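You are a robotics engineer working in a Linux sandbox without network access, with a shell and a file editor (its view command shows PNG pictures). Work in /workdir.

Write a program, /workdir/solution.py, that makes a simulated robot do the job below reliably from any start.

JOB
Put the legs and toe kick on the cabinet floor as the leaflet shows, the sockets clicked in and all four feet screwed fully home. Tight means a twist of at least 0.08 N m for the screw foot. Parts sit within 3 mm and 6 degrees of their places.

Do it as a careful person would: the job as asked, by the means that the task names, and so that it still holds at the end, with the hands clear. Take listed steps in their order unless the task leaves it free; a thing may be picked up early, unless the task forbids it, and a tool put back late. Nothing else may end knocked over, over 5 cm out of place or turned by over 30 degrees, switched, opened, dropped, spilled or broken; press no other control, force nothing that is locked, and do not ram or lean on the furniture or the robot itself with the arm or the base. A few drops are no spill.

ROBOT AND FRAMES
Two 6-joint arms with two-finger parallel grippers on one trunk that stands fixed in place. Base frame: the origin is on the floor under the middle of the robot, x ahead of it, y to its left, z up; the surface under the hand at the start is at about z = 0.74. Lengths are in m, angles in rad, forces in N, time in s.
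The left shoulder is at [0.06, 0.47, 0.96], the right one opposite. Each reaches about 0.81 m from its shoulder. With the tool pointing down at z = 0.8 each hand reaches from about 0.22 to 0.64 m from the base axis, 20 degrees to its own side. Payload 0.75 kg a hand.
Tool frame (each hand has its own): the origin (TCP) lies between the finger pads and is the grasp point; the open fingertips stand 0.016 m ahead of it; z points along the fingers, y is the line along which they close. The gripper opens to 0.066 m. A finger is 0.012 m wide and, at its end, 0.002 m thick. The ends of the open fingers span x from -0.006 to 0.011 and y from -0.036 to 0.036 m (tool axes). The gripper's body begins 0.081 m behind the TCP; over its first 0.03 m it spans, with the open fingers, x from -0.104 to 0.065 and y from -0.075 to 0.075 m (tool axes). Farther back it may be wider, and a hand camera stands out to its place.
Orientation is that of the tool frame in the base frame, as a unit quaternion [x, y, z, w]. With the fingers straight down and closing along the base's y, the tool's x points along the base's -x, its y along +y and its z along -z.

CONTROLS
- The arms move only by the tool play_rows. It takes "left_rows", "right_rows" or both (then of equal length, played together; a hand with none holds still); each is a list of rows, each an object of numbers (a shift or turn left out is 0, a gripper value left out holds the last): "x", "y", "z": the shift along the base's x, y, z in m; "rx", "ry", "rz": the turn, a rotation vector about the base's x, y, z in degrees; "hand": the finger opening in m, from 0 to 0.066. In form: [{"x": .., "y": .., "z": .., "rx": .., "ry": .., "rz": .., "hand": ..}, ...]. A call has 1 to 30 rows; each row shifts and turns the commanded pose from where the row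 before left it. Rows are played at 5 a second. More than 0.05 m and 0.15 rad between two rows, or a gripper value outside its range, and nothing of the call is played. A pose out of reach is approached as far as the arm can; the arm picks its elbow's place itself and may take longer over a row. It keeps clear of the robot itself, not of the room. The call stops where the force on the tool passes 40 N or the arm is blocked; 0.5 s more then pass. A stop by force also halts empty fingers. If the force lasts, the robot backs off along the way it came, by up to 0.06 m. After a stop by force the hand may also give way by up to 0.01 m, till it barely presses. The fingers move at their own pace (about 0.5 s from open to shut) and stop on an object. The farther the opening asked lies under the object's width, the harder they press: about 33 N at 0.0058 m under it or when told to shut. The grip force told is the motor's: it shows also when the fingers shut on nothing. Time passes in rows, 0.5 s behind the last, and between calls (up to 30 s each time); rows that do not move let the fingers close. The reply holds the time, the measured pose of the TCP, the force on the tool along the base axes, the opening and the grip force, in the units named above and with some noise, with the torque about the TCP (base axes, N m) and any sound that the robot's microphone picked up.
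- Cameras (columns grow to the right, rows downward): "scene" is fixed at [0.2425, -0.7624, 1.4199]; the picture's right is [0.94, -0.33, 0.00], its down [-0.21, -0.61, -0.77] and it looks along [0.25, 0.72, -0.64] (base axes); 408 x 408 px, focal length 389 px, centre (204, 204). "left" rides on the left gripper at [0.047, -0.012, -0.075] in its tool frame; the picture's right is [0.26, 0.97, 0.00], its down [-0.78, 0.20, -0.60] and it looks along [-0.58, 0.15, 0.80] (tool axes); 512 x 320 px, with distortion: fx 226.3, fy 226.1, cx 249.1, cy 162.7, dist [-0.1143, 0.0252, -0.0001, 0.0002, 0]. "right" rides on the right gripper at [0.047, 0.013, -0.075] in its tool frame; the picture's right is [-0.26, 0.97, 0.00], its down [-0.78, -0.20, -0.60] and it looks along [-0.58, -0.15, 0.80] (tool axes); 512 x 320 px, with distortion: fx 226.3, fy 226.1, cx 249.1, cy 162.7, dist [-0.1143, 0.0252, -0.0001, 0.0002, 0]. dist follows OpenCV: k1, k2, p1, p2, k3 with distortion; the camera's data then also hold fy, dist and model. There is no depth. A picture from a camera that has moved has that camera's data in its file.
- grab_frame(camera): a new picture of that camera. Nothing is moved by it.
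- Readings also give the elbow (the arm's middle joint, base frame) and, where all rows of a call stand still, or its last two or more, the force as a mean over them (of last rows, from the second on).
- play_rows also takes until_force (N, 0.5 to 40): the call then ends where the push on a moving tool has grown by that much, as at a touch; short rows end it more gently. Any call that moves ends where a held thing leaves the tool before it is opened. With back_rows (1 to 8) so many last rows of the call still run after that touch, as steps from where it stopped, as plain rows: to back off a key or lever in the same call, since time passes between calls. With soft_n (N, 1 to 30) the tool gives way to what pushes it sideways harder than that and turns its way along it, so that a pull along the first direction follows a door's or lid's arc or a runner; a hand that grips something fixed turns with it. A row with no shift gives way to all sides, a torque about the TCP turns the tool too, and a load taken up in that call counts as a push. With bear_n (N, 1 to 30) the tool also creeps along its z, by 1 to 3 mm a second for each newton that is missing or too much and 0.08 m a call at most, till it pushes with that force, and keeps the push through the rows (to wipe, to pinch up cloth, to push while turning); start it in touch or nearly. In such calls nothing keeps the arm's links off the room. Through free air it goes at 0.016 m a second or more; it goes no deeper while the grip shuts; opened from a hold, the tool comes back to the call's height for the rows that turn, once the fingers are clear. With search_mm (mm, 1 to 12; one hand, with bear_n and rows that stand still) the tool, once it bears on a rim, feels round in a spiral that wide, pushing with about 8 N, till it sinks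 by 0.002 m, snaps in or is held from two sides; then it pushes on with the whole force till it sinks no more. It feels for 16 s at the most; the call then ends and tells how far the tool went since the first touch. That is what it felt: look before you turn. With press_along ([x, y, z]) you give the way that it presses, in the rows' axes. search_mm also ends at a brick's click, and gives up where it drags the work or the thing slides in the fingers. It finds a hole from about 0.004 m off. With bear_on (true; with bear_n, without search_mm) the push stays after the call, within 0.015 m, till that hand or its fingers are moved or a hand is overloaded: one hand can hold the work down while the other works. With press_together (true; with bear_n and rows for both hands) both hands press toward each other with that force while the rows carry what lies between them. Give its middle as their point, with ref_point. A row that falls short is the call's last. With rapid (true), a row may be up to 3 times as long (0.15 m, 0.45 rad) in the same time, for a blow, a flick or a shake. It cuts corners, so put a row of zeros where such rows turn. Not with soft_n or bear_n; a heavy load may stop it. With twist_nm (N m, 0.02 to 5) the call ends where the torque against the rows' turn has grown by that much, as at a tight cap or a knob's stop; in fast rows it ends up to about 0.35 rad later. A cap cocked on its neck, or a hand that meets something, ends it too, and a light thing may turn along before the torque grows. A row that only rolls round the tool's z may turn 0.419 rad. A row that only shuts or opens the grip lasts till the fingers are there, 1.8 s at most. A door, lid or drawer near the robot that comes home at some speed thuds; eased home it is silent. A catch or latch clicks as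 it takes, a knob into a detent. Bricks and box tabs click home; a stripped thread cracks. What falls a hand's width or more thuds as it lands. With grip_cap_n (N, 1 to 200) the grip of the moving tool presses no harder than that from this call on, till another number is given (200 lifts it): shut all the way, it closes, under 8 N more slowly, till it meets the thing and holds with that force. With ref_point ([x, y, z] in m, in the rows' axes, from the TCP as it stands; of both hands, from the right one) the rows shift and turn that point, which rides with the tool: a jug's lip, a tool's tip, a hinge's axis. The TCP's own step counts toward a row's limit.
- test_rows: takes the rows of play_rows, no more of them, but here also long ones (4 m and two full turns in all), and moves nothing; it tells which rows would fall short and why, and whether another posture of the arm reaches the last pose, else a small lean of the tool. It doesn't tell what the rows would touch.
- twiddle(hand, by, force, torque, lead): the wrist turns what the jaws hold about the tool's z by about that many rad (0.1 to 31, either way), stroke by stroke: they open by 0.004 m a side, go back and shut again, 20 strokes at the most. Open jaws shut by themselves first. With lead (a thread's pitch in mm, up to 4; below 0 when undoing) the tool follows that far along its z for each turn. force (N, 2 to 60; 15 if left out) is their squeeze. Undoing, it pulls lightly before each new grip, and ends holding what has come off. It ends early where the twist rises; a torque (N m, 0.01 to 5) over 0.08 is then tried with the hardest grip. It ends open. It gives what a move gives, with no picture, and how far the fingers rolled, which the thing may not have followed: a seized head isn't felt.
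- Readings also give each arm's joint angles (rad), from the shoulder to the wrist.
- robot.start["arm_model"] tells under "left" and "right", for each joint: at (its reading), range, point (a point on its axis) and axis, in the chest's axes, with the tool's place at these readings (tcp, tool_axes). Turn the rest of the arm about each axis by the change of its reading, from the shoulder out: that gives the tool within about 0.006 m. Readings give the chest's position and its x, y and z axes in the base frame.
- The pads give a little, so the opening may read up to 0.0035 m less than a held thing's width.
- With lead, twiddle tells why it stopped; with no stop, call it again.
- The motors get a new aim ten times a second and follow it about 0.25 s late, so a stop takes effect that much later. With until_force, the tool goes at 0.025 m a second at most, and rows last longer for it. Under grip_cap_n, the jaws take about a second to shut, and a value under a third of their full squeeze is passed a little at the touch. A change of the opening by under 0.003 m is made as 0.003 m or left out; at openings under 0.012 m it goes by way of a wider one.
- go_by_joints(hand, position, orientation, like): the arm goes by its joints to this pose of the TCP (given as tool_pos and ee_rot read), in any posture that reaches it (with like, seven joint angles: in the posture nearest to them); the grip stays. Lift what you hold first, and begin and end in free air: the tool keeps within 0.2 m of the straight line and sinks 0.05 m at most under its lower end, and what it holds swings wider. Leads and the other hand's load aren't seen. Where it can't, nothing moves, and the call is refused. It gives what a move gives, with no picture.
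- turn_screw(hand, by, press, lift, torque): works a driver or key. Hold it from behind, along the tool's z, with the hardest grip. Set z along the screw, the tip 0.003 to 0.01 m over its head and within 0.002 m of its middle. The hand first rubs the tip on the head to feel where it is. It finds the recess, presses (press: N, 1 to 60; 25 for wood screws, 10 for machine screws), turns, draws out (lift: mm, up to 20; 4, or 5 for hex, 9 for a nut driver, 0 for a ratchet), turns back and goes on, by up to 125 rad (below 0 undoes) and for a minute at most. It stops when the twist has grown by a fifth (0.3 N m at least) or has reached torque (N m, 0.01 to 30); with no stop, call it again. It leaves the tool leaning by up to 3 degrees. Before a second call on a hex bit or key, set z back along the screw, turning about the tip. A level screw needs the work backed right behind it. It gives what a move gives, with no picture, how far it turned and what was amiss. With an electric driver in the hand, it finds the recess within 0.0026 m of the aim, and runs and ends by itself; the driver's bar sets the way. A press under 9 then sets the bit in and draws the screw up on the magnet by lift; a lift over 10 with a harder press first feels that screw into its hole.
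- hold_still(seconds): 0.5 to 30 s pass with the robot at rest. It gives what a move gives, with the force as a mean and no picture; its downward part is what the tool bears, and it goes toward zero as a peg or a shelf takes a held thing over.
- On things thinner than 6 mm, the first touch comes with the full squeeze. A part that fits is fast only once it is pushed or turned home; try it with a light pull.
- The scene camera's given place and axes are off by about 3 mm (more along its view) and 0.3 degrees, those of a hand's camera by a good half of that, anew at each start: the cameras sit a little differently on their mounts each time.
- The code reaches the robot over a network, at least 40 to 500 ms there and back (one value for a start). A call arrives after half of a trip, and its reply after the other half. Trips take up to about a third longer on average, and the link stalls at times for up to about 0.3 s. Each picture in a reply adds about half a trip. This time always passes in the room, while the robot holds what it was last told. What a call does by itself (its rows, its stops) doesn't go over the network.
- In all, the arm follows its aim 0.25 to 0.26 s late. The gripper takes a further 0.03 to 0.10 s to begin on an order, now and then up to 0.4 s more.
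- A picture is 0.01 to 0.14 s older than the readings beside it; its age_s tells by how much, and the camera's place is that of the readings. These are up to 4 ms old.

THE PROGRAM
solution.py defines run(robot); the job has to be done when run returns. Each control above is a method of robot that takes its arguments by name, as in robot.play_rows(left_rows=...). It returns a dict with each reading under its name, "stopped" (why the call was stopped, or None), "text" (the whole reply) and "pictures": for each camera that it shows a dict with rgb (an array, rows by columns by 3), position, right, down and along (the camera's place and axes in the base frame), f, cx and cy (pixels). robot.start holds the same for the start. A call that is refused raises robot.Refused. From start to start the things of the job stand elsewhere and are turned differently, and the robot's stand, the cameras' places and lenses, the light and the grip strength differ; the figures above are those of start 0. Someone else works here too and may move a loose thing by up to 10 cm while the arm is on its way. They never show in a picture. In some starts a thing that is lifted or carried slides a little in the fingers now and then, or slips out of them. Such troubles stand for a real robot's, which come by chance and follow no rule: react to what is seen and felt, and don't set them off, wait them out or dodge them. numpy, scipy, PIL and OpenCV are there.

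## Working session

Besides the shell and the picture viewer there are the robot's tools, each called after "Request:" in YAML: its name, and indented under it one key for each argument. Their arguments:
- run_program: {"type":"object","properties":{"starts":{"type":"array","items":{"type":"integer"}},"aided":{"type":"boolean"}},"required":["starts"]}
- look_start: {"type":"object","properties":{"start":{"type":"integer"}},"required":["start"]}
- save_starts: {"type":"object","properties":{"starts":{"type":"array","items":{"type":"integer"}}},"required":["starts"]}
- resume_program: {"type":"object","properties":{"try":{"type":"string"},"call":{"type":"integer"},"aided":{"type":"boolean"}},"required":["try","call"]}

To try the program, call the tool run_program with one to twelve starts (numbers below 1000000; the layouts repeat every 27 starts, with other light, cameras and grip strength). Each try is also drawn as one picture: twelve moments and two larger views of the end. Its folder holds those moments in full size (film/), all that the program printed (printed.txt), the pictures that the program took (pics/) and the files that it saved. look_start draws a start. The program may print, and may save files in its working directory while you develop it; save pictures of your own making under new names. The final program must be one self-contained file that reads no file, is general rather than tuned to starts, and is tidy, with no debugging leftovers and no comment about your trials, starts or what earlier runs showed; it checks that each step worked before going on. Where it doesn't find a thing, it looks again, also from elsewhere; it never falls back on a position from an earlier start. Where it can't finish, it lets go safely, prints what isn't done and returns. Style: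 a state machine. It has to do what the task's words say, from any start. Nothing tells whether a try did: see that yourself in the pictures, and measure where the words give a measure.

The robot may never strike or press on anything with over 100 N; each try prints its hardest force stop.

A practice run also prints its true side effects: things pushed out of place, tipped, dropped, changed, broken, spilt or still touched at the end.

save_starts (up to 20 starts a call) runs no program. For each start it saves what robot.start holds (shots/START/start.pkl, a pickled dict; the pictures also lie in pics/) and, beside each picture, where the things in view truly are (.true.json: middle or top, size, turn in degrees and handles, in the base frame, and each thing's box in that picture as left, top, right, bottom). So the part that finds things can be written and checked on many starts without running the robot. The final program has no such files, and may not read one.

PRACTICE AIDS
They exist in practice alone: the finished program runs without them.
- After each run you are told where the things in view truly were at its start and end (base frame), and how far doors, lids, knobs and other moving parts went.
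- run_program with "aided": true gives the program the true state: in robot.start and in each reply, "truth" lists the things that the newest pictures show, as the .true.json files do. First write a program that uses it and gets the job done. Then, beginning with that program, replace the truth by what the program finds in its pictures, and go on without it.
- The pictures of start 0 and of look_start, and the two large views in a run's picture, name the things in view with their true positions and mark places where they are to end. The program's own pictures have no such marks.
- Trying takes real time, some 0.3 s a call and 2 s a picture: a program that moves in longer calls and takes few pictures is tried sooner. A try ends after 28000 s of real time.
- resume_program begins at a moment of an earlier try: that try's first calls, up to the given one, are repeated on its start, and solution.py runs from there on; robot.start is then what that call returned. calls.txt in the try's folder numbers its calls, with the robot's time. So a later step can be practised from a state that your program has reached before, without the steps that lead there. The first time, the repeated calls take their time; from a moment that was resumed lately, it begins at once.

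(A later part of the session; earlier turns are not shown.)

Request:
run_program:
  starts: [90,91,92,93,94,95,96,97,98,99,100,101]
  aided: true

```text
start 90: the program ran to its end; ended at 1582 s after 611 calls; force stops 0; side effects: none; picture: runs/065_start90/film.png
truly, at the start (base frame, m): cabinet floor middle [0.425, -0.055, 0.749], turned -88.0 degrees; cabinet leg middle [0.486, 0.17, 0.782], turned -100.0 degrees; cabinet leg middle [0.405, 0.147, 0.782], turned 49.0 degrees; cabinet leg middle [0.588, -0.304, 0.782], turned -21.0 degrees; cabinet leg middle [0.429, -0.427, 0.782], turned 130.0 degrees; toe kick middle [0.621, -0.08, 0.781], turned -90.0 degrees; leg socket middle [0.409, 0.276, 0.76], turned 27.0 degrees; leg socket middle [0.313, 0.247, 0.76], turned 146.0 degrees; leg socket middle [0.618, 0.19, 0.76], turned 60.0 degrees; leg socket middle [0.512, 0.341, 0.76], turned 48.0 degrees; screw foot middle [0.56, -0.414, 0.757], turned -130.0 degrees; screw foot middle [0.335, -0.443, 0.757], turned -125.0 degrees; screw foot middle [0.456, -0.287, 0.757], turned -1.0 degrees; screw foot middle [0.343, -0.279, 0.757], turned -15.0 degrees
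truly, at the end (base frame, m): cabinet floor middle [0.347, -0.054, 0.749], turned -80.0 degrees; cabinet leg middle [0.277, 0.045, 0.806], turned -129.0 degrees; cabinet leg middle [0.405, 0.069, 0.806], turned -18.0 degrees; cabinet leg middle [0.445, -0.148, 0.806], turned 92.0 degrees; cabinet leg middle [0.317, -0.172, 0.806], turned -174.0 degrees; toe kick middle [0.646, -0.133, 0.766], turned -99.0 degrees; leg socket middle [0.445, -0.148, 0.768], turned 66.0 degrees; leg socket middle [0.317, -0.171, 0.768], turned 33.0 degrees; leg socket middle [0.405, 0.069, 0.768], turned -44.0 degrees; screw foot middle [0.56, -0.414, 0.757], turned -130.0 degrees; screw foot middle [0.335, -0.443, 0.757], turned -125.0 degrees; screw foot middle [0.456, -0.287, 0.757], turned -1.0 degrees; screw foot middle [0.343, -0.279, 0.757], turned -15.0 degrees
KICK: the toe kick slipped out of the right hand
KICK: the toe kick cannot be brought into reach
KICK: the toe kick cannot be brought into reach
KICK: the toe kick cannot be brought into reach
KICK: the toe kick cannot be brought into reach
KICK: the toe kick cannot be brought into reach
KICK: the toe kick cannot be brought into reach
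KICK: the toe kick cannot be brought into reach
KICK: the toe kick cannot be brought into reach
KICK: the toe kick cannot be brought into reach
troubles 10 calls 611

start 91: the program ran to its end; ended at 1394 s after 463 calls; force stops 0; side effects: none; picture: runs/065_start91/film.png
truly, at the start (base frame, m): cabinet floor middle [0.47, 0.07, 0.749], turned -90.0 degrees; cabinet leg middle [0.434, 0.349, 0.782], turned -16.0 degrees; cabinet leg middle [0.471, 0.282, 0.782], turned 128.0 degrees; cabinet leg middle [0.633, -0.119, 0.782], turned -73.0 degrees; cabinet leg middle [0.422, -0.114, 0.782], turned -98.0 degrees; toe kick middle [0.671, 0.07, 0.781], turned -90.0 degrees; leg socket middle [0.391, 0.474, 0.76], turned -40.0 degrees; leg socket middle [0.357, 0.352, 0.76], turned 138.0 degrees; leg socket middle [0.577, 0.418, 0.76], turned -14.0 degrees; leg socket middle [0.636, 0.292, 0.76], turned -29.0 degrees; screw foot middle [0.44, -0.197, 0.757], turned -136.0 degrees; screw foot middle [0.48, -0.388, 0.757], turned -76.0 degrees; screw foot middle [0.412, -0.314, 0.757], turned 98.0 degrees; screw foot middle [0.561, -0.266, 0.757], turned 170.0 degrees
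truly, at the end (base frame, m): cabinet floor middle [0.469, 0.07, 0.749], turned -90.0 degrees; cabinet leg middle [0.434, 0.349, 0.782], turned -16.0 degrees; cabinet leg middle [0.471, 0.282, 0.782], turned 128.0 degrees; cabinet leg middle [0.633, -0.119, 0.782], turned -73.0 degrees; cabinet leg middle [0.422, -0.114, 0.782], turned -98.0 degrees; toe kick middle [0.671, 0.07, 0.781], turned -90.0 degrees; leg socket middle [0.391, 0.474, 0.76], turned -40.0 degrees; leg socket middle [0.42, 0.18, 0.768], turned 106.0 degrees; leg socket middle [0.577, 0.418, 0.76], turned -14.0 degrees; leg socket middle [0.419, -0.04, 0.768], turned -43.0 degrees; screw foot middle [0.44, -0.197, 0.757], turned -136.0 degrees; screw foot middle [0.561, -0.266, 0.757], turned 170.0 degrees
SOCKETS: the leg is not where it was
SOCKETS: the leg is not where it was
SOCKETS: the leg is not where it was
SOCKETS: the leg is not where it was
SOCKETS: the leg is not where it was
SOCKETS: the leg is not where it was
SOCKETS: the leg is not where it was
SOCKETS: the leg is not where it was
SOCKETS: the leg is not where it was
SOCKETS: the leg is not where it was
troubles 10 calls 463

start 92: the program ran to its end; ended at 1325 s after 609 calls; force stops 0; side effects: none; picture: runs/065_start92/film.png
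truly, at the start (base frame, m): cabinet floor middle [0.416, -0.05, 0.749], turned -87.0 degrees; cabinet leg middle [0.688, -0.146, 0.782], turned 23.0 degrees; cabinet leg middle [0.445, 0.232, 0.782], turned 166.0 degrees; cabinet leg middle [0.552, -0.287, 0.782], turned 55.0 degrees; cabinet leg middle [0.445, -0.312, 0.782], turned 158.0 degrees; toe kick middle [0.621, -0.08, 0.781], turned -90.0 degrees; leg socket middle [0.473, 0.363, 0.76], turned -45.0 degrees; leg socket middle [0.311, 0.302, 0.76], turned -134.0 degrees; leg socket middle [0.551, 0.231, 0.76], turned -173.0 degrees; leg socket middle [0.663, 0.132, 0.76], turned 142.0 degrees; screw foot middle [0.555, -0.471, 0.757], turned 90.0 degrees; screw foot middle [0.307, -0.361, 0.757], turned 159.0 degrees; screw foot middle [0.43, -0.521, 0.757], turned 168.0 degrees; screw foot middle [0.424, -0.39, 0.757], turned 72.0 degrees
truly, at the end (base frame, m): cabinet floor middle [0.362, -0.009, 0.749], turned -89.0 degrees; cabinet leg middle [0.309, 0.099, 0.806], turned 65.0 degrees; cabinet leg middle [0.438, 0.103, 0.806], turned 77.0 degrees; cabinet leg middle [0.315, -0.12, 0.806], turned 102.0 degrees; cabinet leg middle [0.444, -0.117, 0.806], turned -107.0 degrees; toe kick middle [0.302, -0.011, 0.799], turned -89.0 degrees; leg socket middle [0.439, 0.103, 0.768], turned -150.0 degrees; leg socket middle [0.309, 0.1, 0.768], turned -159.0 degrees; leg socket middle [0.444, -0.117, 0.768], turned -140.0 degrees; leg socket middle [0.314, -0.12, 0.768], turned 106.0 degrees; screw foot middle [0.309, 0.099, 0.856], turned 89.0 degrees; screw foot middle [0.315, -0.12, 0.856], turned 158.0 degrees; screw foot middle [0.438, 0.103, 0.856], turned 71.0 degrees; screw foot middle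 [0.444, -0.117, 0.856], turned 176.0 degrees
KICK: the toe kick slipped out of the right hand
troubles 1 calls 609

start 93: the program ran to its end; ended at 1676 s after 646 calls; force stops 0; side effects: none; picture: runs/065_start93/film.png
truly, at the start (base frame, m): cabinet floor middle [0.402, 0.027, 0.749], turned -91.0 degrees; cabinet leg middle [0.469, 0.373, 0.782], turned 86.0 degrees; cabinet leg middle [0.487, 0.229, 0.782], turned -178.0 degrees; cabinet leg middle [0.633, 0.209, 0.782], turned 65.0 degrees; cabinet leg middle [0.621, -0.307, 0.782], turned 38.0 degrees; toe kick middle [0.587, -0.008, 0.781], turned -90.0 degrees; leg socket middle [0.331, 0.268, 0.76], turned -81.0 degrees; leg socket middle [0.658, 0.314, 0.76], turned -109.0 degrees; leg socket middle [0.386, 0.424, 0.76], turned -82.0 degrees; leg socket middle [0.562, 0.324, 0.76], turned 165.0 degrees; screw foot middle [0.427, -0.214, 0.757], turned -119.0 degrees; screw foot middle [0.531, -0.396, 0.757], turned 13.0 degrees; screw foot middle [0.338, -0.324, 0.757], turned 13.0 degrees; screw foot middle [0.531, -0.268, 0.757], turned -14.0 degrees
truly, at the end (base frame, m): cabinet floor middle [0.361, -0.005, 0.749], turned -93.0 degrees; cabinet leg middle [0.317, 0.107, 0.806], turned 31.0 degrees; cabinet leg middle [0.447, 0.1, 0.806], turned 93.0 degrees; cabinet leg middle [0.435, -0.119, 0.806], turned 81.0 degrees; cabinet leg middle [0.305, -0.113, 0.806], turned 77.0 degrees; toe kick middle [0.66, -0.328, 0.758], turned -90.0 degrees; leg socket middle [0.316, 0.107, 0.768], turned -110.0 degrees; leg socket middle [0.305, -0.113, 0.768], turned -167.0 degrees; leg socket middle [0.446, 0.1, 0.768], turned 51.0 degrees; screw foot middle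 [0.427, -0.214, 0.757], turned -119.0 degrees; screw foot middle [0.531, -0.396, 0.757], turned 13.0 degrees; screw foot middle [0.338, -0.324, 0.757], turned 13.0 degrees; screw foot middle [0.531, -0.268, 0.757], turned -14.0 degrees
KICK: the toe kick slipped out of the right hand
KICK: the toe kick cannot be brought into reach
KICK: the toe kick cannot be brought into reach
KICK: the toe kick cannot be brought into reach
KICK: the toe kick cannot be brought into reach
KICK: the toe kick cannot be brought into reach
KICK: the toe kick cannot be brought into reach
KICK: the toe kick cannot be brought into reach
KICK: the toe kick cannot be brought into reach
KICK: the toe kick cannot be brought into reach
troubles 10 calls 646

start 94: the program ran to its end; ended at 2240 s after 788 calls; force stops 2, the hardest at 40 N; side effects: none; picture: runs/065_start94/film.png
truly, at the start (base frame, m): cabinet floor middle [0.423, 0.09, 0.749], turned -84.0 degrees; cabinet leg middle [0.381, 0.421, 0.782], turned -131.0 degrees; cabinet leg middle [0.65, 0.323, 0.782], turned -14.0 degrees; cabinet leg middle [0.418, -0.161, 0.782], turned -82.0 degrees; cabinet leg middle [0.51, -0.181, 0.782], turned -150.0 degrees; toe kick middle [0.621, 0.07, 0.781], turned -90.0 degrees; leg socket middle [0.379, 0.348, 0.76], turned 8.0 degrees; leg socket middle [0.578, 0.351, 0.76], turned 90.0 degrees; leg socket middle [0.511, 0.479, 0.76], turned 153.0 degrees; leg socket middle [0.389, 0.532, 0.76], turned -3.0 degrees; screw foot middle [0.339, -0.15, 0.757], turned 95.0 degrees; screw foot middle [0.399, -0.246, 0.757], turned -120.0 degrees; screw foot middle [0.561, -0.261, 0.757], turned 82.0 degrees; screw foot middle [0.321, -0.217, 0.757], turned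 93.0 degrees
truly, at the end (base frame, m): cabinet floor middle [0.36, 0.046, 0.749], turned -98.0 degrees; cabinet leg middle [0.324, 0.162, 0.806], turned 173.0 degrees; cabinet leg middle [0.454, 0.144, 0.806], turned -129.0 degrees; cabinet leg middle [0.424, -0.074, 0.806], turned -15.0 degrees; cabinet leg middle [0.295, -0.056, 0.806], turned -122.0 degrees; toe kick middle [0.551, 0.363, 0.758], turned -90.0 degrees; leg socket middle [0.325, 0.162, 0.768], turned 2.0 degrees; leg socket middle [0.454, 0.145, 0.768], turned -31.0 degrees; leg socket middle [0.295, -0.056, 0.768], turned 88.0 degrees; leg socket middle [0.424, -0.073, 0.768], turned -23.0 degrees; screw foot middle [0.339, -0.15, 0.757], turned 95.0 degrees; screw foot middle [0.399, -0.246, 0.757], turned -120.0 degrees; screw foot middle [0.561, -0.261, 0.757], turned 82.0 degrees; screw foot middle [0.321, -0.217, 0.757], turned 93.0 degrees; plinth clip carton middle [0.86, 0.54, 0.795], turned -82.0 degrees; leaflet middle [0.793, 0.136, 0.873], turned -89.0 degrees
SOCKETS: the socket is not where it was
KICK: the toe kick slipped out of the left hand
KICK: the left arm does not reach a pose
KICK: the left arm does not reach a pose
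KICK: the left arm does not reach a pose
KICK: the left arm does not reach a pose
KICK: the left arm does not reach a pose
KICK: the left arm does not reach a pose
KICK: the left arm does not reach a pose
KICK: the left arm does not reach a pose
troubles 10 calls 788

start 95: the program ran to its end; ended at 1337 s after 605 calls; force stops 0; side effects: none; picture: runs/065_start95/film.png
truly, at the start (base frame, m): cabinet floor middle [0.416, -0.041, 0.749], turned -93.0 degrees; cabinet leg middle [0.665, 0.255, 0.782], turned -25.0 degrees; cabinet leg middle [0.499, 0.407, 0.782], turned -123.0 degrees; cabinet leg middle [0.57, -0.319, 0.782], turned -159.0 degrees; cabinet leg middle [0.567, -0.239, 0.782], turned -149.0 degrees; toe kick middle [0.621, -0.03, 0.781], turned -90.0 degrees; leg socket middle [0.67, 0.337, 0.76], turned 69.0 degrees; leg socket middle [0.382, 0.394, 0.76], turned 146.0 degrees; leg socket middle [0.58, 0.189, 0.76], turned -127.0 degrees; leg socket middle [0.383, 0.272, 0.76], turned -116.0 degrees; screw foot middle [0.312, -0.336, 0.757], turned -160.0 degrees; screw foot middle [0.462, -0.27, 0.757], turned -77.0 degrees; screw foot middle [0.44, -0.369, 0.757], turned 155.0 degrees; screw foot middle [0.663, -0.332, 0.757], turned 135.0 degrees
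truly, at the end (base frame, m): cabinet floor middle [0.365, 0.01, 0.749], turned -85.0 degrees; cabinet leg middle [0.306, 0.116, 0.806], turned -76.0 degrees; cabinet leg middle [0.435, 0.127, 0.806], turned 127.0 degrees; cabinet leg middle [0.324, -0.103, 0.806], turned -107.0 degrees; cabinet leg middle [0.453, -0.093, 0.806], turned -70.0 degrees; toe kick middle [0.304, 0.006, 0.799], turned -85.0 degrees; leg socket middle [0.453, -0.093, 0.768], turned 94.0 degrees; leg socket middle [0.435, 0.126, 0.768], turned 44.0 degrees; leg socket middle [0.324, -0.103, 0.768], turned -150.0 degrees; leg socket middle [0.306, 0.116, 0.768], turned -143.0 degrees; screw foot middle [0.324, -0.103, 0.856], turned -164.0 degrees; screw foot middle [0.453, -0.093, 0.856], turned 16.0 degrees; screw foot middle [0.306, 0.116, 0.856], turned 85.0 degrees; screw foot middle [0.435, 0.127, 0.856], turned 168.0 degrees; leaflet middle [0.836, 0.009, 0.873], turned -88.0 degrees
KICK: the toe kick slipped out of the right hand
troubles 1 calls 605

start 96: the program ran to its end; ended at 1628 s after 692 calls; force stops 1, the hardest at 40 N; side effects: none; picture: runs/065_start96/film.png
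truly, at the start (base frame, m): cabinet floor middle [0.47, -0.055, 0.749], turned -101.0 degrees; cabinet leg middle [0.484, 0.177, 0.782], turned -70.0 degrees; cabinet leg middle [0.435, 0.387, 0.782], turned -122.0 degrees; cabinet leg middle [0.491, -0.401, 0.782], turned 106.0 degrees; cabinet leg middle [0.534, -0.339, 0.782], turned 173.0 degrees; toe kick middle [0.671, -0.08, 0.781], turned -90.0 degrees; leg socket middle [0.338, 0.27, 0.76], turned 72.0 degrees; leg socket middle [0.511, 0.249, 0.76], turned 102.0 degrees; leg socket middle [0.618, 0.195, 0.76], turned -130.0 degrees; leg socket middle [0.669, 0.28, 0.76], turned -92.0 degrees; screw foot middle [0.389, -0.296, 0.757], turned -80.0 degrees; screw foot middle [0.622, -0.373, 0.757], turned 14.0 degrees; screw foot middle [0.404, -0.386, 0.757], turned 157.0 degrees; screw foot middle [0.699, -0.333, 0.757], turned -113.0 degrees
truly, at the end (base frame, m): cabinet floor middle [0.385, -0.016, 0.749], turned -93.0 degrees; cabinet leg middle [0.472, 0.089, 0.806], turned -154.0 degrees; cabinet leg middle [0.342, 0.096, 0.806], turned -179.0 degrees; cabinet leg middle [0.329, -0.123, 0.806], turned 146.0 degrees; cabinet leg middle [0.458, -0.131, 0.806], turned -86.0 degrees; toe kick middle [0.325, -0.012, 0.799], turned -94.0 degrees; leg socket middle [0.472, 0.089, 0.768], turned -11.0 degrees; leg socket middle [0.342, 0.096, 0.768], turned 120.0 degrees; leg socket middle [0.329, -0.123, 0.768], turned -168.0 degrees; leg socket middle [0.459, -0.131, 0.768], turned -77.0 degrees; screw foot middle [0.329, -0.123, 0.856], turned -66.0 degrees; screw foot middle [0.472, 0.089, 0.856], turned 16.0 degrees; screw foot middle [0.342, 0.096, 0.856], turned 116.0 degrees; screw foot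 middle [0.458, -0.131, 0.856], turned -53.0 degrees
KICK: the toe kick slipped out of the right hand
FEET: the foot is not where it was
troubles 2 calls 692

start 97: the program ran to its end; ended at 1327 s after 585 calls; force stops 0; side effects: none; picture: runs/065_start97/film.png
truly, at the start (base frame, m): cabinet floor middle [0.426, -0.073, 0.749], turned -89.0 degrees; cabinet leg middle [0.476, 0.208, 0.782], turned 150.0 degrees; cabinet leg middle [0.486, 0.13, 0.782], turned -101.0 degrees; cabinet leg middle [0.745, -0.327, 0.782], turned 9.0 degrees; cabinet leg middle [0.444, -0.299, 0.782], turned -170.0 degrees; toe kick middle [0.621, -0.08, 0.781], turned -90.0 degrees; leg socket middle [0.301, 0.162, 0.76], turned -74.0 degrees; leg socket middle [0.453, 0.286, 0.76], turned 173.0 degrees; leg socket middle [0.393, 0.193, 0.76], turned -20.0 degrees; leg socket middle [0.604, 0.203, 0.76], turned -117.0 degrees; screw foot middle [0.324, -0.335, 0.757], turned 121.0 degrees; screw foot middle [0.317, -0.521, 0.757], turned -104.0 degrees; screw foot middle [0.419, -0.389, 0.757], turned -165.0 degrees; screw foot middle [0.55, -0.404, 0.757], turned 145.0 degrees
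truly, at the end (base frame, m): cabinet floor middle [0.372, -0.001, 0.749], turned -88.0 degrees; cabinet leg middle [0.448, 0.112, 0.806], turned 20.0 degrees; cabinet leg middle [0.319, 0.107, 0.806], turned -72.0 degrees; cabinet leg middle [0.326, -0.113, 0.806], turned 168.0 degrees; cabinet leg middle [0.456, -0.108, 0.806], turned -77.0 degrees; toe kick middle [0.312, -0.003, 0.799], turned -88.0 degrees; leg socket middle [0.319, 0.107, 0.768], turned -75.0 degrees; leg socket middle [0.448, 0.111, 0.768], turned 94.0 degrees; leg socket middle [0.326, -0.113, 0.768], turned -43.0 degrees; leg socket middle [0.456, -0.108, 0.768], turned -85.0 degrees; screw foot middle [0.326, -0.113, 0.856], turned 116.0 degrees; screw foot middle [0.448, 0.112, 0.856], turned 145.0 degrees; screw foot middle [0.456, -0.108, 0.856], turned -61.0 degrees; screw foot middle [0.319, 0.107, 0.856], turned 82.0 degrees; leaflet middle [0.813, -0.066, 0.873], turned -94.0 degrees
KICK: the toe kick slipped out of the right hand
troubles 1 calls 585

start 98: the program ran to its end; ended at 2449 s after 811 calls; force stops 1, the hardest at 40 N; side effects: none; picture: runs/065_start98/film.png
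truly, at the start (base frame, m): cabinet floor middle [0.485, -0.049, 0.749], turned -91.0 degrees; cabinet leg middle [0.462, 0.164, 0.782], turned 18.0 degrees; cabinet leg middle [0.398, 0.169, 0.782], turned 21.0 degrees; cabinet leg middle [0.36, -0.461, 0.782], turned -175.0 degrees; cabinet leg middle [0.575, -0.341, 0.782], turned -122.0 degrees; toe kick middle [0.716, -0.093, 0.781], turned -83.0 degrees; leg socket middle [0.722, 0.288, 0.76], turned 101.0 degrees; leg socket middle [0.611, 0.384, 0.76], turned 167.0 degrees; leg socket middle [0.558, 0.209, 0.76], turned 95.0 degrees; leg socket middle [0.486, 0.405, 0.76], turned -153.0 degrees; screw foot middle [0.352, -0.331, 0.757], turned -109.0 degrees; screw foot middle [0.493, -0.295, 0.757], turned -175.0 degrees; screw foot middle [0.554, -0.47, 0.757], turned 0.0 degrees; screw foot middle [0.665, -0.45, 0.757], turned 24.0 degrees
truly, at the end (base frame, m): cabinet floor middle [0.387, 0.008, 0.749], turned -85.0 degrees; cabinet leg middle [0.456, 0.125, 0.806], turned -18.0 degrees; cabinet leg middle [0.327, 0.113, 0.806], turned 51.0 degrees; cabinet leg middle [0.348, -0.107, 0.806], turned -110.0 degrees; cabinet leg middle [0.477, -0.094, 0.806], turned -5.0 degrees; toe kick middle [0.626, -0.284, 0.758], turned -77.0 degrees; leg socket middle [0.348, -0.107, 0.768], turned 73.0 degrees; leg socket middle [0.477, -0.094, 0.768], turned 170.0 degrees; leg socket middle [0.327, 0.112, 0.768], turned 67.0 degrees; leg socket middle [0.456, 0.125, 0.768], turned 102.0 degrees; screw foot middle [0.352, -0.331, 0.757], turned -109.0 degrees; screw foot middle [0.493, -0.295, 0.757], turned -175.0 degrees; screw foot middle [0.554, -0.47, 0.757], turned 0.0 degrees; screw foot middle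 [0.693, -0.466, 0.757], turned 12.0 degrees; leaflet middle [0.89, -0.071, 0.873], turned -87.0 degrees
KICK: the toe kick slipped out of the right hand
KICK: the right arm does not reach a pose
KICK: the right arm does not reach a pose
KICK: the right arm does not reach a pose
KICK: the right arm does not reach a pose
KICK: the right arm does not reach a pose
KICK: the right arm does not reach a pose
KICK: the right arm does not reach a pose
KICK: the right arm does not reach a pose
KICK: the right arm does not reach a pose
troubles 10 calls 811

start 99: the program ran to its end; ended at 1631 s after 627 calls; force stops 1, the hardest at 40 N; side effects: none; picture: runs/065_start99/film.png
truly, at the start (base frame, m): cabinet floor middle [0.421, -0.095, 0.749], turned -96.0 degrees; cabinet leg middle [0.511, 0.138, 0.782], turned -60.0 degrees; cabinet leg middle [0.543, 0.303, 0.782], turned 114.0 degrees; cabinet leg middle [0.604, -0.237, 0.782], turned -16.0 degrees; cabinet leg middle [0.5, -0.46, 0.782], turned 83.0 degrees; toe kick middle [0.662, 0.181, 0.781], turned -107.0 degrees; leg socket middle [0.326, 0.115, 0.76], turned -88.0 degrees; leg socket middle [0.324, 0.251, 0.76], turned -80.0 degrees; leg socket middle [0.43, 0.194, 0.76], turned -89.0 degrees; leg socket middle [0.417, 0.343, 0.76], turned -101.0 degrees; screw foot middle [0.612, -0.405, 0.757], turned -60.0 degrees; screw foot middle [0.348, -0.406, 0.757], turned 26.0 degrees; screw foot middle [0.335, -0.332, 0.757], turned -84.0 degrees; screw foot middle [0.6, -0.315, 0.757], turned -106.0 degrees
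truly, at the end (base frame, m): cabinet floor middle [0.365, -0.035, 0.749], turned -92.0 degrees; cabinet leg middle [0.449, 0.072, 0.806], turned -144.0 degrees; cabinet leg middle [0.31, -0.143, 0.806], turned 29.0 degrees; cabinet leg middle [0.44, -0.148, 0.806], turned -162.0 degrees; toe kick middle [0.707, 0.171, 0.758], turned -107.0 degrees; leg socket middle [0.44, -0.148, 0.768], turned -37.0 degrees; leg socket middle [0.31, -0.143, 0.768], turned -112.0 degrees; leg socket middle [0.449, 0.071, 0.768], turned 159.0 degrees; screw foot middle [0.612, -0.405, 0.757], turned -60.0 degrees; screw foot middle [0.348, -0.406, 0.757], turned 26.0 degrees; screw foot middle [0.335, -0.332, 0.757], turned -84.0 degrees; screw foot middle [0.6, -0.315, 0.757], turned -106.0 degrees
KICK: the toe kick slipped out of the left hand
KICK: the toe kick cannot be brought into reach
KICK: the toe kick cannot be brought into reach
KICK: the toe kick cannot be brought into reach
KICK: the toe kick cannot be brought into reach
KICK: the toe kick cannot be brought into reach
KICK: the toe kick cannot be brought into reach
KICK: the toe kick cannot be brought into reach
KICK: the toe kick cannot be brought into reach
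KICK: the toe kick cannot be brought into reach
troubles 10 calls 627

start 100: the program ran to its end; ended at 2337 s after 783 calls; force stops 1, the hardest at 40 N; side effects: none; picture: runs/065_start100/film.png
truly, at the start (base frame, m): cabinet floor middle [0.391, -0.079, 0.749], turned -90.0 degrees; cabinet leg middle [0.6, 0.202, 0.782], turned -173.0 degrees; cabinet leg middle [0.378, 0.123, 0.782], turned 19.0 degrees; cabinet leg middle [0.296, -0.3, 0.782], turned 14.0 degrees; cabinet leg middle [0.343, -0.415, 0.782], turned -9.0 degrees; toe kick middle [0.621, -0.08, 0.781], turned -90.0 degrees; leg socket middle [0.317, 0.218, 0.76], turned 163.0 degrees; leg socket middle [0.365, 0.386, 0.76], turned -151.0 degrees; leg socket middle [0.509, 0.144, 0.76], turned 143.0 degrees; leg socket middle [0.462, 0.275, 0.76], turned -79.0 degrees; screw foot middle [0.472, -0.334, 0.757], turned 50.0 degrees; screw foot middle [0.39, -0.29, 0.757], turned 101.0 degrees; screw foot middle [0.539, -0.447, 0.757], turned -80.0 degrees; screw foot middle [0.555, -0.311, 0.757], turned 133.0 degrees
truly, at the end (base frame, m): cabinet floor middle [0.35, -0.015, 0.749], turned -89.0 degrees; cabinet leg middle [0.297, 0.094, 0.806], turned 155.0 degrees; cabinet leg middle [0.427, 0.097, 0.806], turned -54.0 degrees; cabinet leg middle [0.302, -0.126, 0.806], turned 33.0 degrees; cabinet leg middle [0.432, -0.123, 0.806], turned 98.0 degrees; toe kick middle [0.576, -0.201, 0.766], turned -58.0 degrees; leg socket middle [0.297, 0.094, 0.768], turned 151.0 degrees; leg socket middle [0.427, 0.097, 0.768], turned 104.0 degrees; leg socket middle [0.302, -0.126, 0.768], turned 114.0 degrees; leg socket middle [0.432, -0.123, 0.768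], turned -53.0 degrees; screw foot middle [0.472, -0.334, 0.757], turned 50.0 degrees; screw foot middle [0.39, -0.29, 0.757], turned 101.0 degrees; screw foot middle [0.539, -0.447, 0.757], turned -80.0 degrees; screw foot middle [0.555, -0.311, 0.757], turned 133.0 degrees; leaflet middle [0.84, 0.024, 0.873], turned -94.0 degrees
KICK: the toe kick slipped out of the right hand
KICK: the right arm does not reach a pose
KICK: the right arm does not reach a pose
KICK: the right arm does not reach a pose
KICK: the right arm does not reach a pose
KICK: the right arm does not reach a pose
KICK: the right arm does not reach a pose
KICK: the right arm does not reach a pose
KICK: the right arm does not reach a pose
KICK: the right arm does not reach a pose
troubles 10 calls 783

start 101: the program ran to its end; ended at 1799 s after 641 calls; force stops 0; side effects: none; picture: runs/065_start101/film.png
truly, at the start (base frame, m): cabinet floor middle [0.42, -0.08, 0.749], turned -90.0 degrees; cabinet leg middle [0.537, 0.221, 0.782], turned 95.0 degrees; cabinet leg middle [0.6, -0.289, 0.782], turned -64.0 degrees; cabinet leg middle [0.321, -0.312, 0.782], turned -26.0 degrees; toe kick middle [0.621, -0.08, 0.781], turned -90.0 degrees; leg socket middle [0.348, 0.152, 0.76], turned 84.0 degrees; leg socket middle [0.36, 0.277, 0.76], turned -54.0 degrees; leg socket middle [0.497, 0.148, 0.76], turned -149.0 degrees; leg socket middle [0.647, 0.196, 0.76], turned 171.0 degrees; screw foot middle [0.401, -0.364, 0.757], turned 14.0 degrees; screw foot middle [0.311, -0.509, 0.757], turned 80.0 degrees; screw foot middle [0.414, -0.292, 0.757], turned 6.0 degrees; screw foot middle [0.528, -0.323, 0.757], turned 134.0 degrees
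truly, at the end (base frame, m): cabinet floor middle [0.365, -0.006, 0.749], turned -89.0 degrees; cabinet leg middle [0.313, 0.103, 0.806], turned -32.0 degrees; cabinet leg middle [0.442, 0.106, 0.806], turned 4.0 degrees; cabinet leg middle [0.448, -0.114, 0.806], turned 3.0 degrees; cabinet leg middle [0.318, -0.117, 0.806], turned -2.0 degrees; toe kick middle [0.305, -0.007, 0.799], turned -89.0 degrees; leg socket middle [0.312, 0.103, 0.768], turned 78.0 degrees; leg socket middle [0.442, 0.106, 0.768], turned -139.0 degrees; leg socket middle [0.318, -0.117, 0.768], turned 141.0 degrees; leg socket middle [0.448, -0.114, 0.768], turned -130.0 degrees; screw foot middle [0.318, -0.117, 0.856], turned 20.0 degrees; screw foot middle [0.442, 0.106, 0.856], turned -31.0 degrees; screw foot middle [0.448, -0.114, 0.856], turned 82.0 degrees; screw foot middle [0.313, 0.103, 0.856], turned -158.0 degrees
KICK: the toe kick slipped out of the right hand
FEET: a foot lies otherwise than was thought
troubles 1 calls 641
```

```bash
cd /workdir && ls src && wc -l src/*.py && cat src/80_job.py
```

```text
10_geometry.py
20_shapes.py
40_arm.py
50_vision.py
55_finders.py
60_plan.py
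70_skills.py
80_job.py
   133 src/10_geometry.py
   253 src/20_shapes.py
   290 src/40_arm.py
   248 src/50_vision.py
   188 src/55_finders.py
   435 src/60_plan.py
   537 src/70_skills.py
   227 src/80_job.py
  2311 total
# ---------------------------------------------------------------- the state machine

class State(Enum):
    CALIBRATE = auto()
    SOCKETS = auto()
    LEGS = auto()
    KICK = auto()
    FEET = auto()
    CHECK = auto()
    RECOVER = auto()
    GIVE_UP = auto()
    DONE = auto()


class Job(Worker):
    """Each state's method does one piece of work and returns the next state."""

    MOST_TROUBLES, MOST_STEPS = 14, 90

    def __init__(self, robot):
        super().__init__(robot)
        self.state, self.troubles, self.steps = State.CALIBRATE, 0, 0

    def run(self):
        while self.state is not State.DONE:
            self.step()

    def step(self):
        handler = getattr(self, "on_" + self.state.name.lower())
        self.steps += 1
        try:
            self.state = handler()
        except Surprise as surprise:
            print(f"{self.state.name}: {surprise}")
        except Exception as trouble:   # also a refused call, or a picture that nothing can be made of
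            print(f"{self.state.name}: {trouble}")
            self.troubles += 1
            self.state = State.RECOVER
        if self.state is not State.DONE and (self.troubles > self.MOST_TROUBLES or self.steps > self.MOST_STEPS):
            self.state = State.GIVE_UP

    def next_stage(self):
        """The first of the leaflet's steps that is not finished."""
        scene = self.scene
        for unfinished, state in ((scene.open_holes(SOCKET), State.SOCKETS), (scene.open_holes(LEG), State.LEGS),
                                  (not scene.kick_down, State.KICK), (len(scene.tight) < 4, State.FEET)):
            if unfinished:
                return state
        return State.CHECK

    def on_calibrate(self):
        self.take_stock(self.calibrate())
        return self.next_stage()

    def on_sockets(self):
        self.work_on(SOCKET)
        return self.next_stage()

    def on_legs(self):
        self.work_on(LEG)
        return self.next_stage()

    def on_kick(self):
        if self.scene.kick_hung:
            self.check_kick()
        elif self.scene.kick is None:
            raise Trouble("the toe kick is not found")
        elif not self.bring_floor_near():
            plan = plan_hanging(self.scene, hanging_grasps(self.scene, self.arms), self.scene.kick.pose)
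            if plan is None:
                self.stage_kick()
            else:
                _, arm, grasp = plan
                self.pick_kick(arm, grasp, grasp)
                self.hang_kick(arm)
        return self.next_stage()

    def on_feet(self):
        loose = [hole for hole in range(4) if (FOOT, hole) in self.scene.placed and hole not in self.scene.tight]
        if loose:
            self.screw(self.arm_for(loose[0]), loose[0])
        else:
            self.work_on(FOOT)
        return self.next_stage()

    def on_check(self):
        """Look over the finished work and take the hands away."""
        scene = self.scene
        for arm in sorted(self.arms, key=lambda arm: abs(arm.pose.p[1])):
            self.use(arm)
            views = self.watch(arm)
            for hole in range(4):
                if self.arm_for(hole) is arm and not self.is_home(views, hole):
                    scene.tight.remove(hole)
            self.park(arm)
        if len(scene.tight) < 4:
            raise Trouble("a foot is not fully home")
        return State.DONE

    def on_recover(self):
        for arm in self.arms:
            self.free_hand(arm)
        if self.scene.floor is None:
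            return State.CALIBRATE
        self.take_stock()
        return self.next_stage()

    def on_give_up(self):
        """Set down what is held, take the hands away and tell what is left to do."""
        for arm, action in product(self.arms, (self.free_hand, self.lay_down, self.park)):
            with suppress(Exception):
                action(arm)
        scene = self.scene
        left = [f"{part.name} not in place ({len(holes)} of 4)" for part in PARTS if (holes := scene.open_holes(part))]
        if not scene.kick_down:
            left.append("toe kick not in place")
        if len(scene.tight) < 4:
            left.append(f"foot not tight ({4 - len(scene.tight)} of 4)")
        print("Not done:", ", ".join(left or ["the last look over the work"]))
        return State.DONE

    # ------------------------------------------------------------ choosing what to do

    def free_hand(self, arm):
        """Get a hand away from the work, empty; what it carries goes back to where it was taken."""
        if not arm.carried:
            if arm.pose.p[2] < TABLE + 0.2:
                self.let_go(arm)
            return arm.engage()
        arm.move(over(arm.pose, 0.02), step=0.008, rest=1)
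        if arm.carried.shape is KICK:
            return self.stand_kick(arm, self.origin[1])
        return self.set_down(arm, *self.origin, checked=False)

    def lay_down(self, arm):
        """Lower what a hand still holds on to whatever is under it."""
        if arm.carried:
            arm.lower(over(arm.pose, TABLE - (arm.pose @ arm.body)[:, 2].min()), np.zeros(3))
            self.let_go(arm)

    def arm_for(self, hole):
        return min(self.arms, key=lambda arm: reach_to(arm, self.scene.floor.pose @ HOLES[hole]))

    def work_on(self, part):
        """Put in one part of a kind, or do what has to come first."""
        scene = self.scene
        spots = {hole: scene.floor.pose @ HOLES[hole] for hole in scene.open_holes(part)}
        holes = [hole for hole, spot in spots.items() if reach_to(self.arm_for(hole), spot) < EASY_REACH + 0.01]
        if (part is not SOCKET or not holes) and self.bring_floor_near():
            return None
        loose = [thing for thing in scene.loose if thing.shape is part]
        if not loose:
            raise Trouble(f"a {part.name} is not found")
        pairs = sorted(product(loose, holes or spots), key=lambda pair: length(pair[0].pose.p - spots[pair[1]]))
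        for thing, hole in pairs:
            arm = self.arm_for(hole)
            cost, tool = best_turn(arm, thing.pose, part_grasp(part), scene.things(but=thing))
            if cost < 2 and stands(thing.pose):
                self.pick(arm, thing, tool)
                return self.insert(arm, hole)
        for thing, hole in pairs:
            plan = plan_move(scene, self.arms, thing, self.arm_for(hole), spots[hole])
            if plan:
                return self.move_part(thing, *plan)
        if self.bring_floor_near():
            return None
        for thing in loose:
            blockers, room = in_the_way(scene, self.arms, thing)
            if blockers:
                return self.move_aside(blockers, room)
        raise Trouble(f"no {part.name} can be reached")

    def bring_floor_near(self):
        """Do one thing toward having all holes in easy reach; False if they already are."""
        scene = self.scene
        if worst_reach(self.arms, scene.floor.pose) < EASY_REACH + 0.01:
            return False
        way, blockers = plan_floor(scene, self.arms)
        if blockers:
            self.move_aside(blockers, [Thing(FLOOR, pose) for pose in way[::-2]])
            return True
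        handle = way and plan_handle(scene, self.arms, way)
        if not handle:
            raise Trouble("the cabinet floor cannot be brought into reach")
        self.lead_floor(*handle, way)
        return True

    def move_aside(self, blockers, keep_out):
        for thing in blockers:
            plan = thing.shape is not KICK and plan_move(self.scene, self.arms, thing, keep_out=keep_out)
            if plan:
                return self.move_part(thing, *plan)
        if self.scene.kick not in blockers:
            raise Trouble("a part that is in the way cannot be moved")
        return self.stage_kick(keep_out)

    def stage_kick(self, keep_out=()):
        """Bring the toe kick toward a place where a hand can take it by its middle, or make room for that.

        A far toe kick is drawn by its end or taken aslant; where it stands square, it may be in
        the rack, which lets it lean only a little.
        """
        scene = self.scene
        standing = stands(scene.kick.pose)
        square = standing and abs(wrap(scene.kick.pose.yaw + np.pi / 2)) < 0.05
        for leans in ((0, 5), (0, 5, 12, 18, 25, 32, 40)):
            picks = kick_picks(scene, self.arms, (0, 0.025, 0.045, 0.06), leans)
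            slide = standing and plan_kick_slide(scene, kick_picks(scene, self.arms, [0.147], leans))
            if (picks or slide) if square else (picks and picks[0][0] < STRAINED):
                break
        if slide and (not picks or slide[0] < picks[0][0]):
            lane = [Thing(KICK, pose) for pose in slide[-1][::-3]]
            blockers = [thing for thing in scene.loose if gap(thing.skin + 0.02 * UP, lane) < 0.008]
            return self.move_aside(blockers, lane) if blockers else self.slide_kick(*slide[1:])
        picks = picks or ring_picks(scene, self.arms)
        plan = picks and plan_kick_move(scene, self.arms, picks, keep_out)
        if not plan:
            raise Trouble("the toe kick cannot be brought into reach")
        arm, grasp, held, place, blockers = plan
        if blockers:
            return self.move_aside(blockers, [Thing(KICK, place)])
        self.pick_kick(arm, grasp, held)
        return self.stand_kick(arm, place)


def run(robot):
    Job(robot).run()
```

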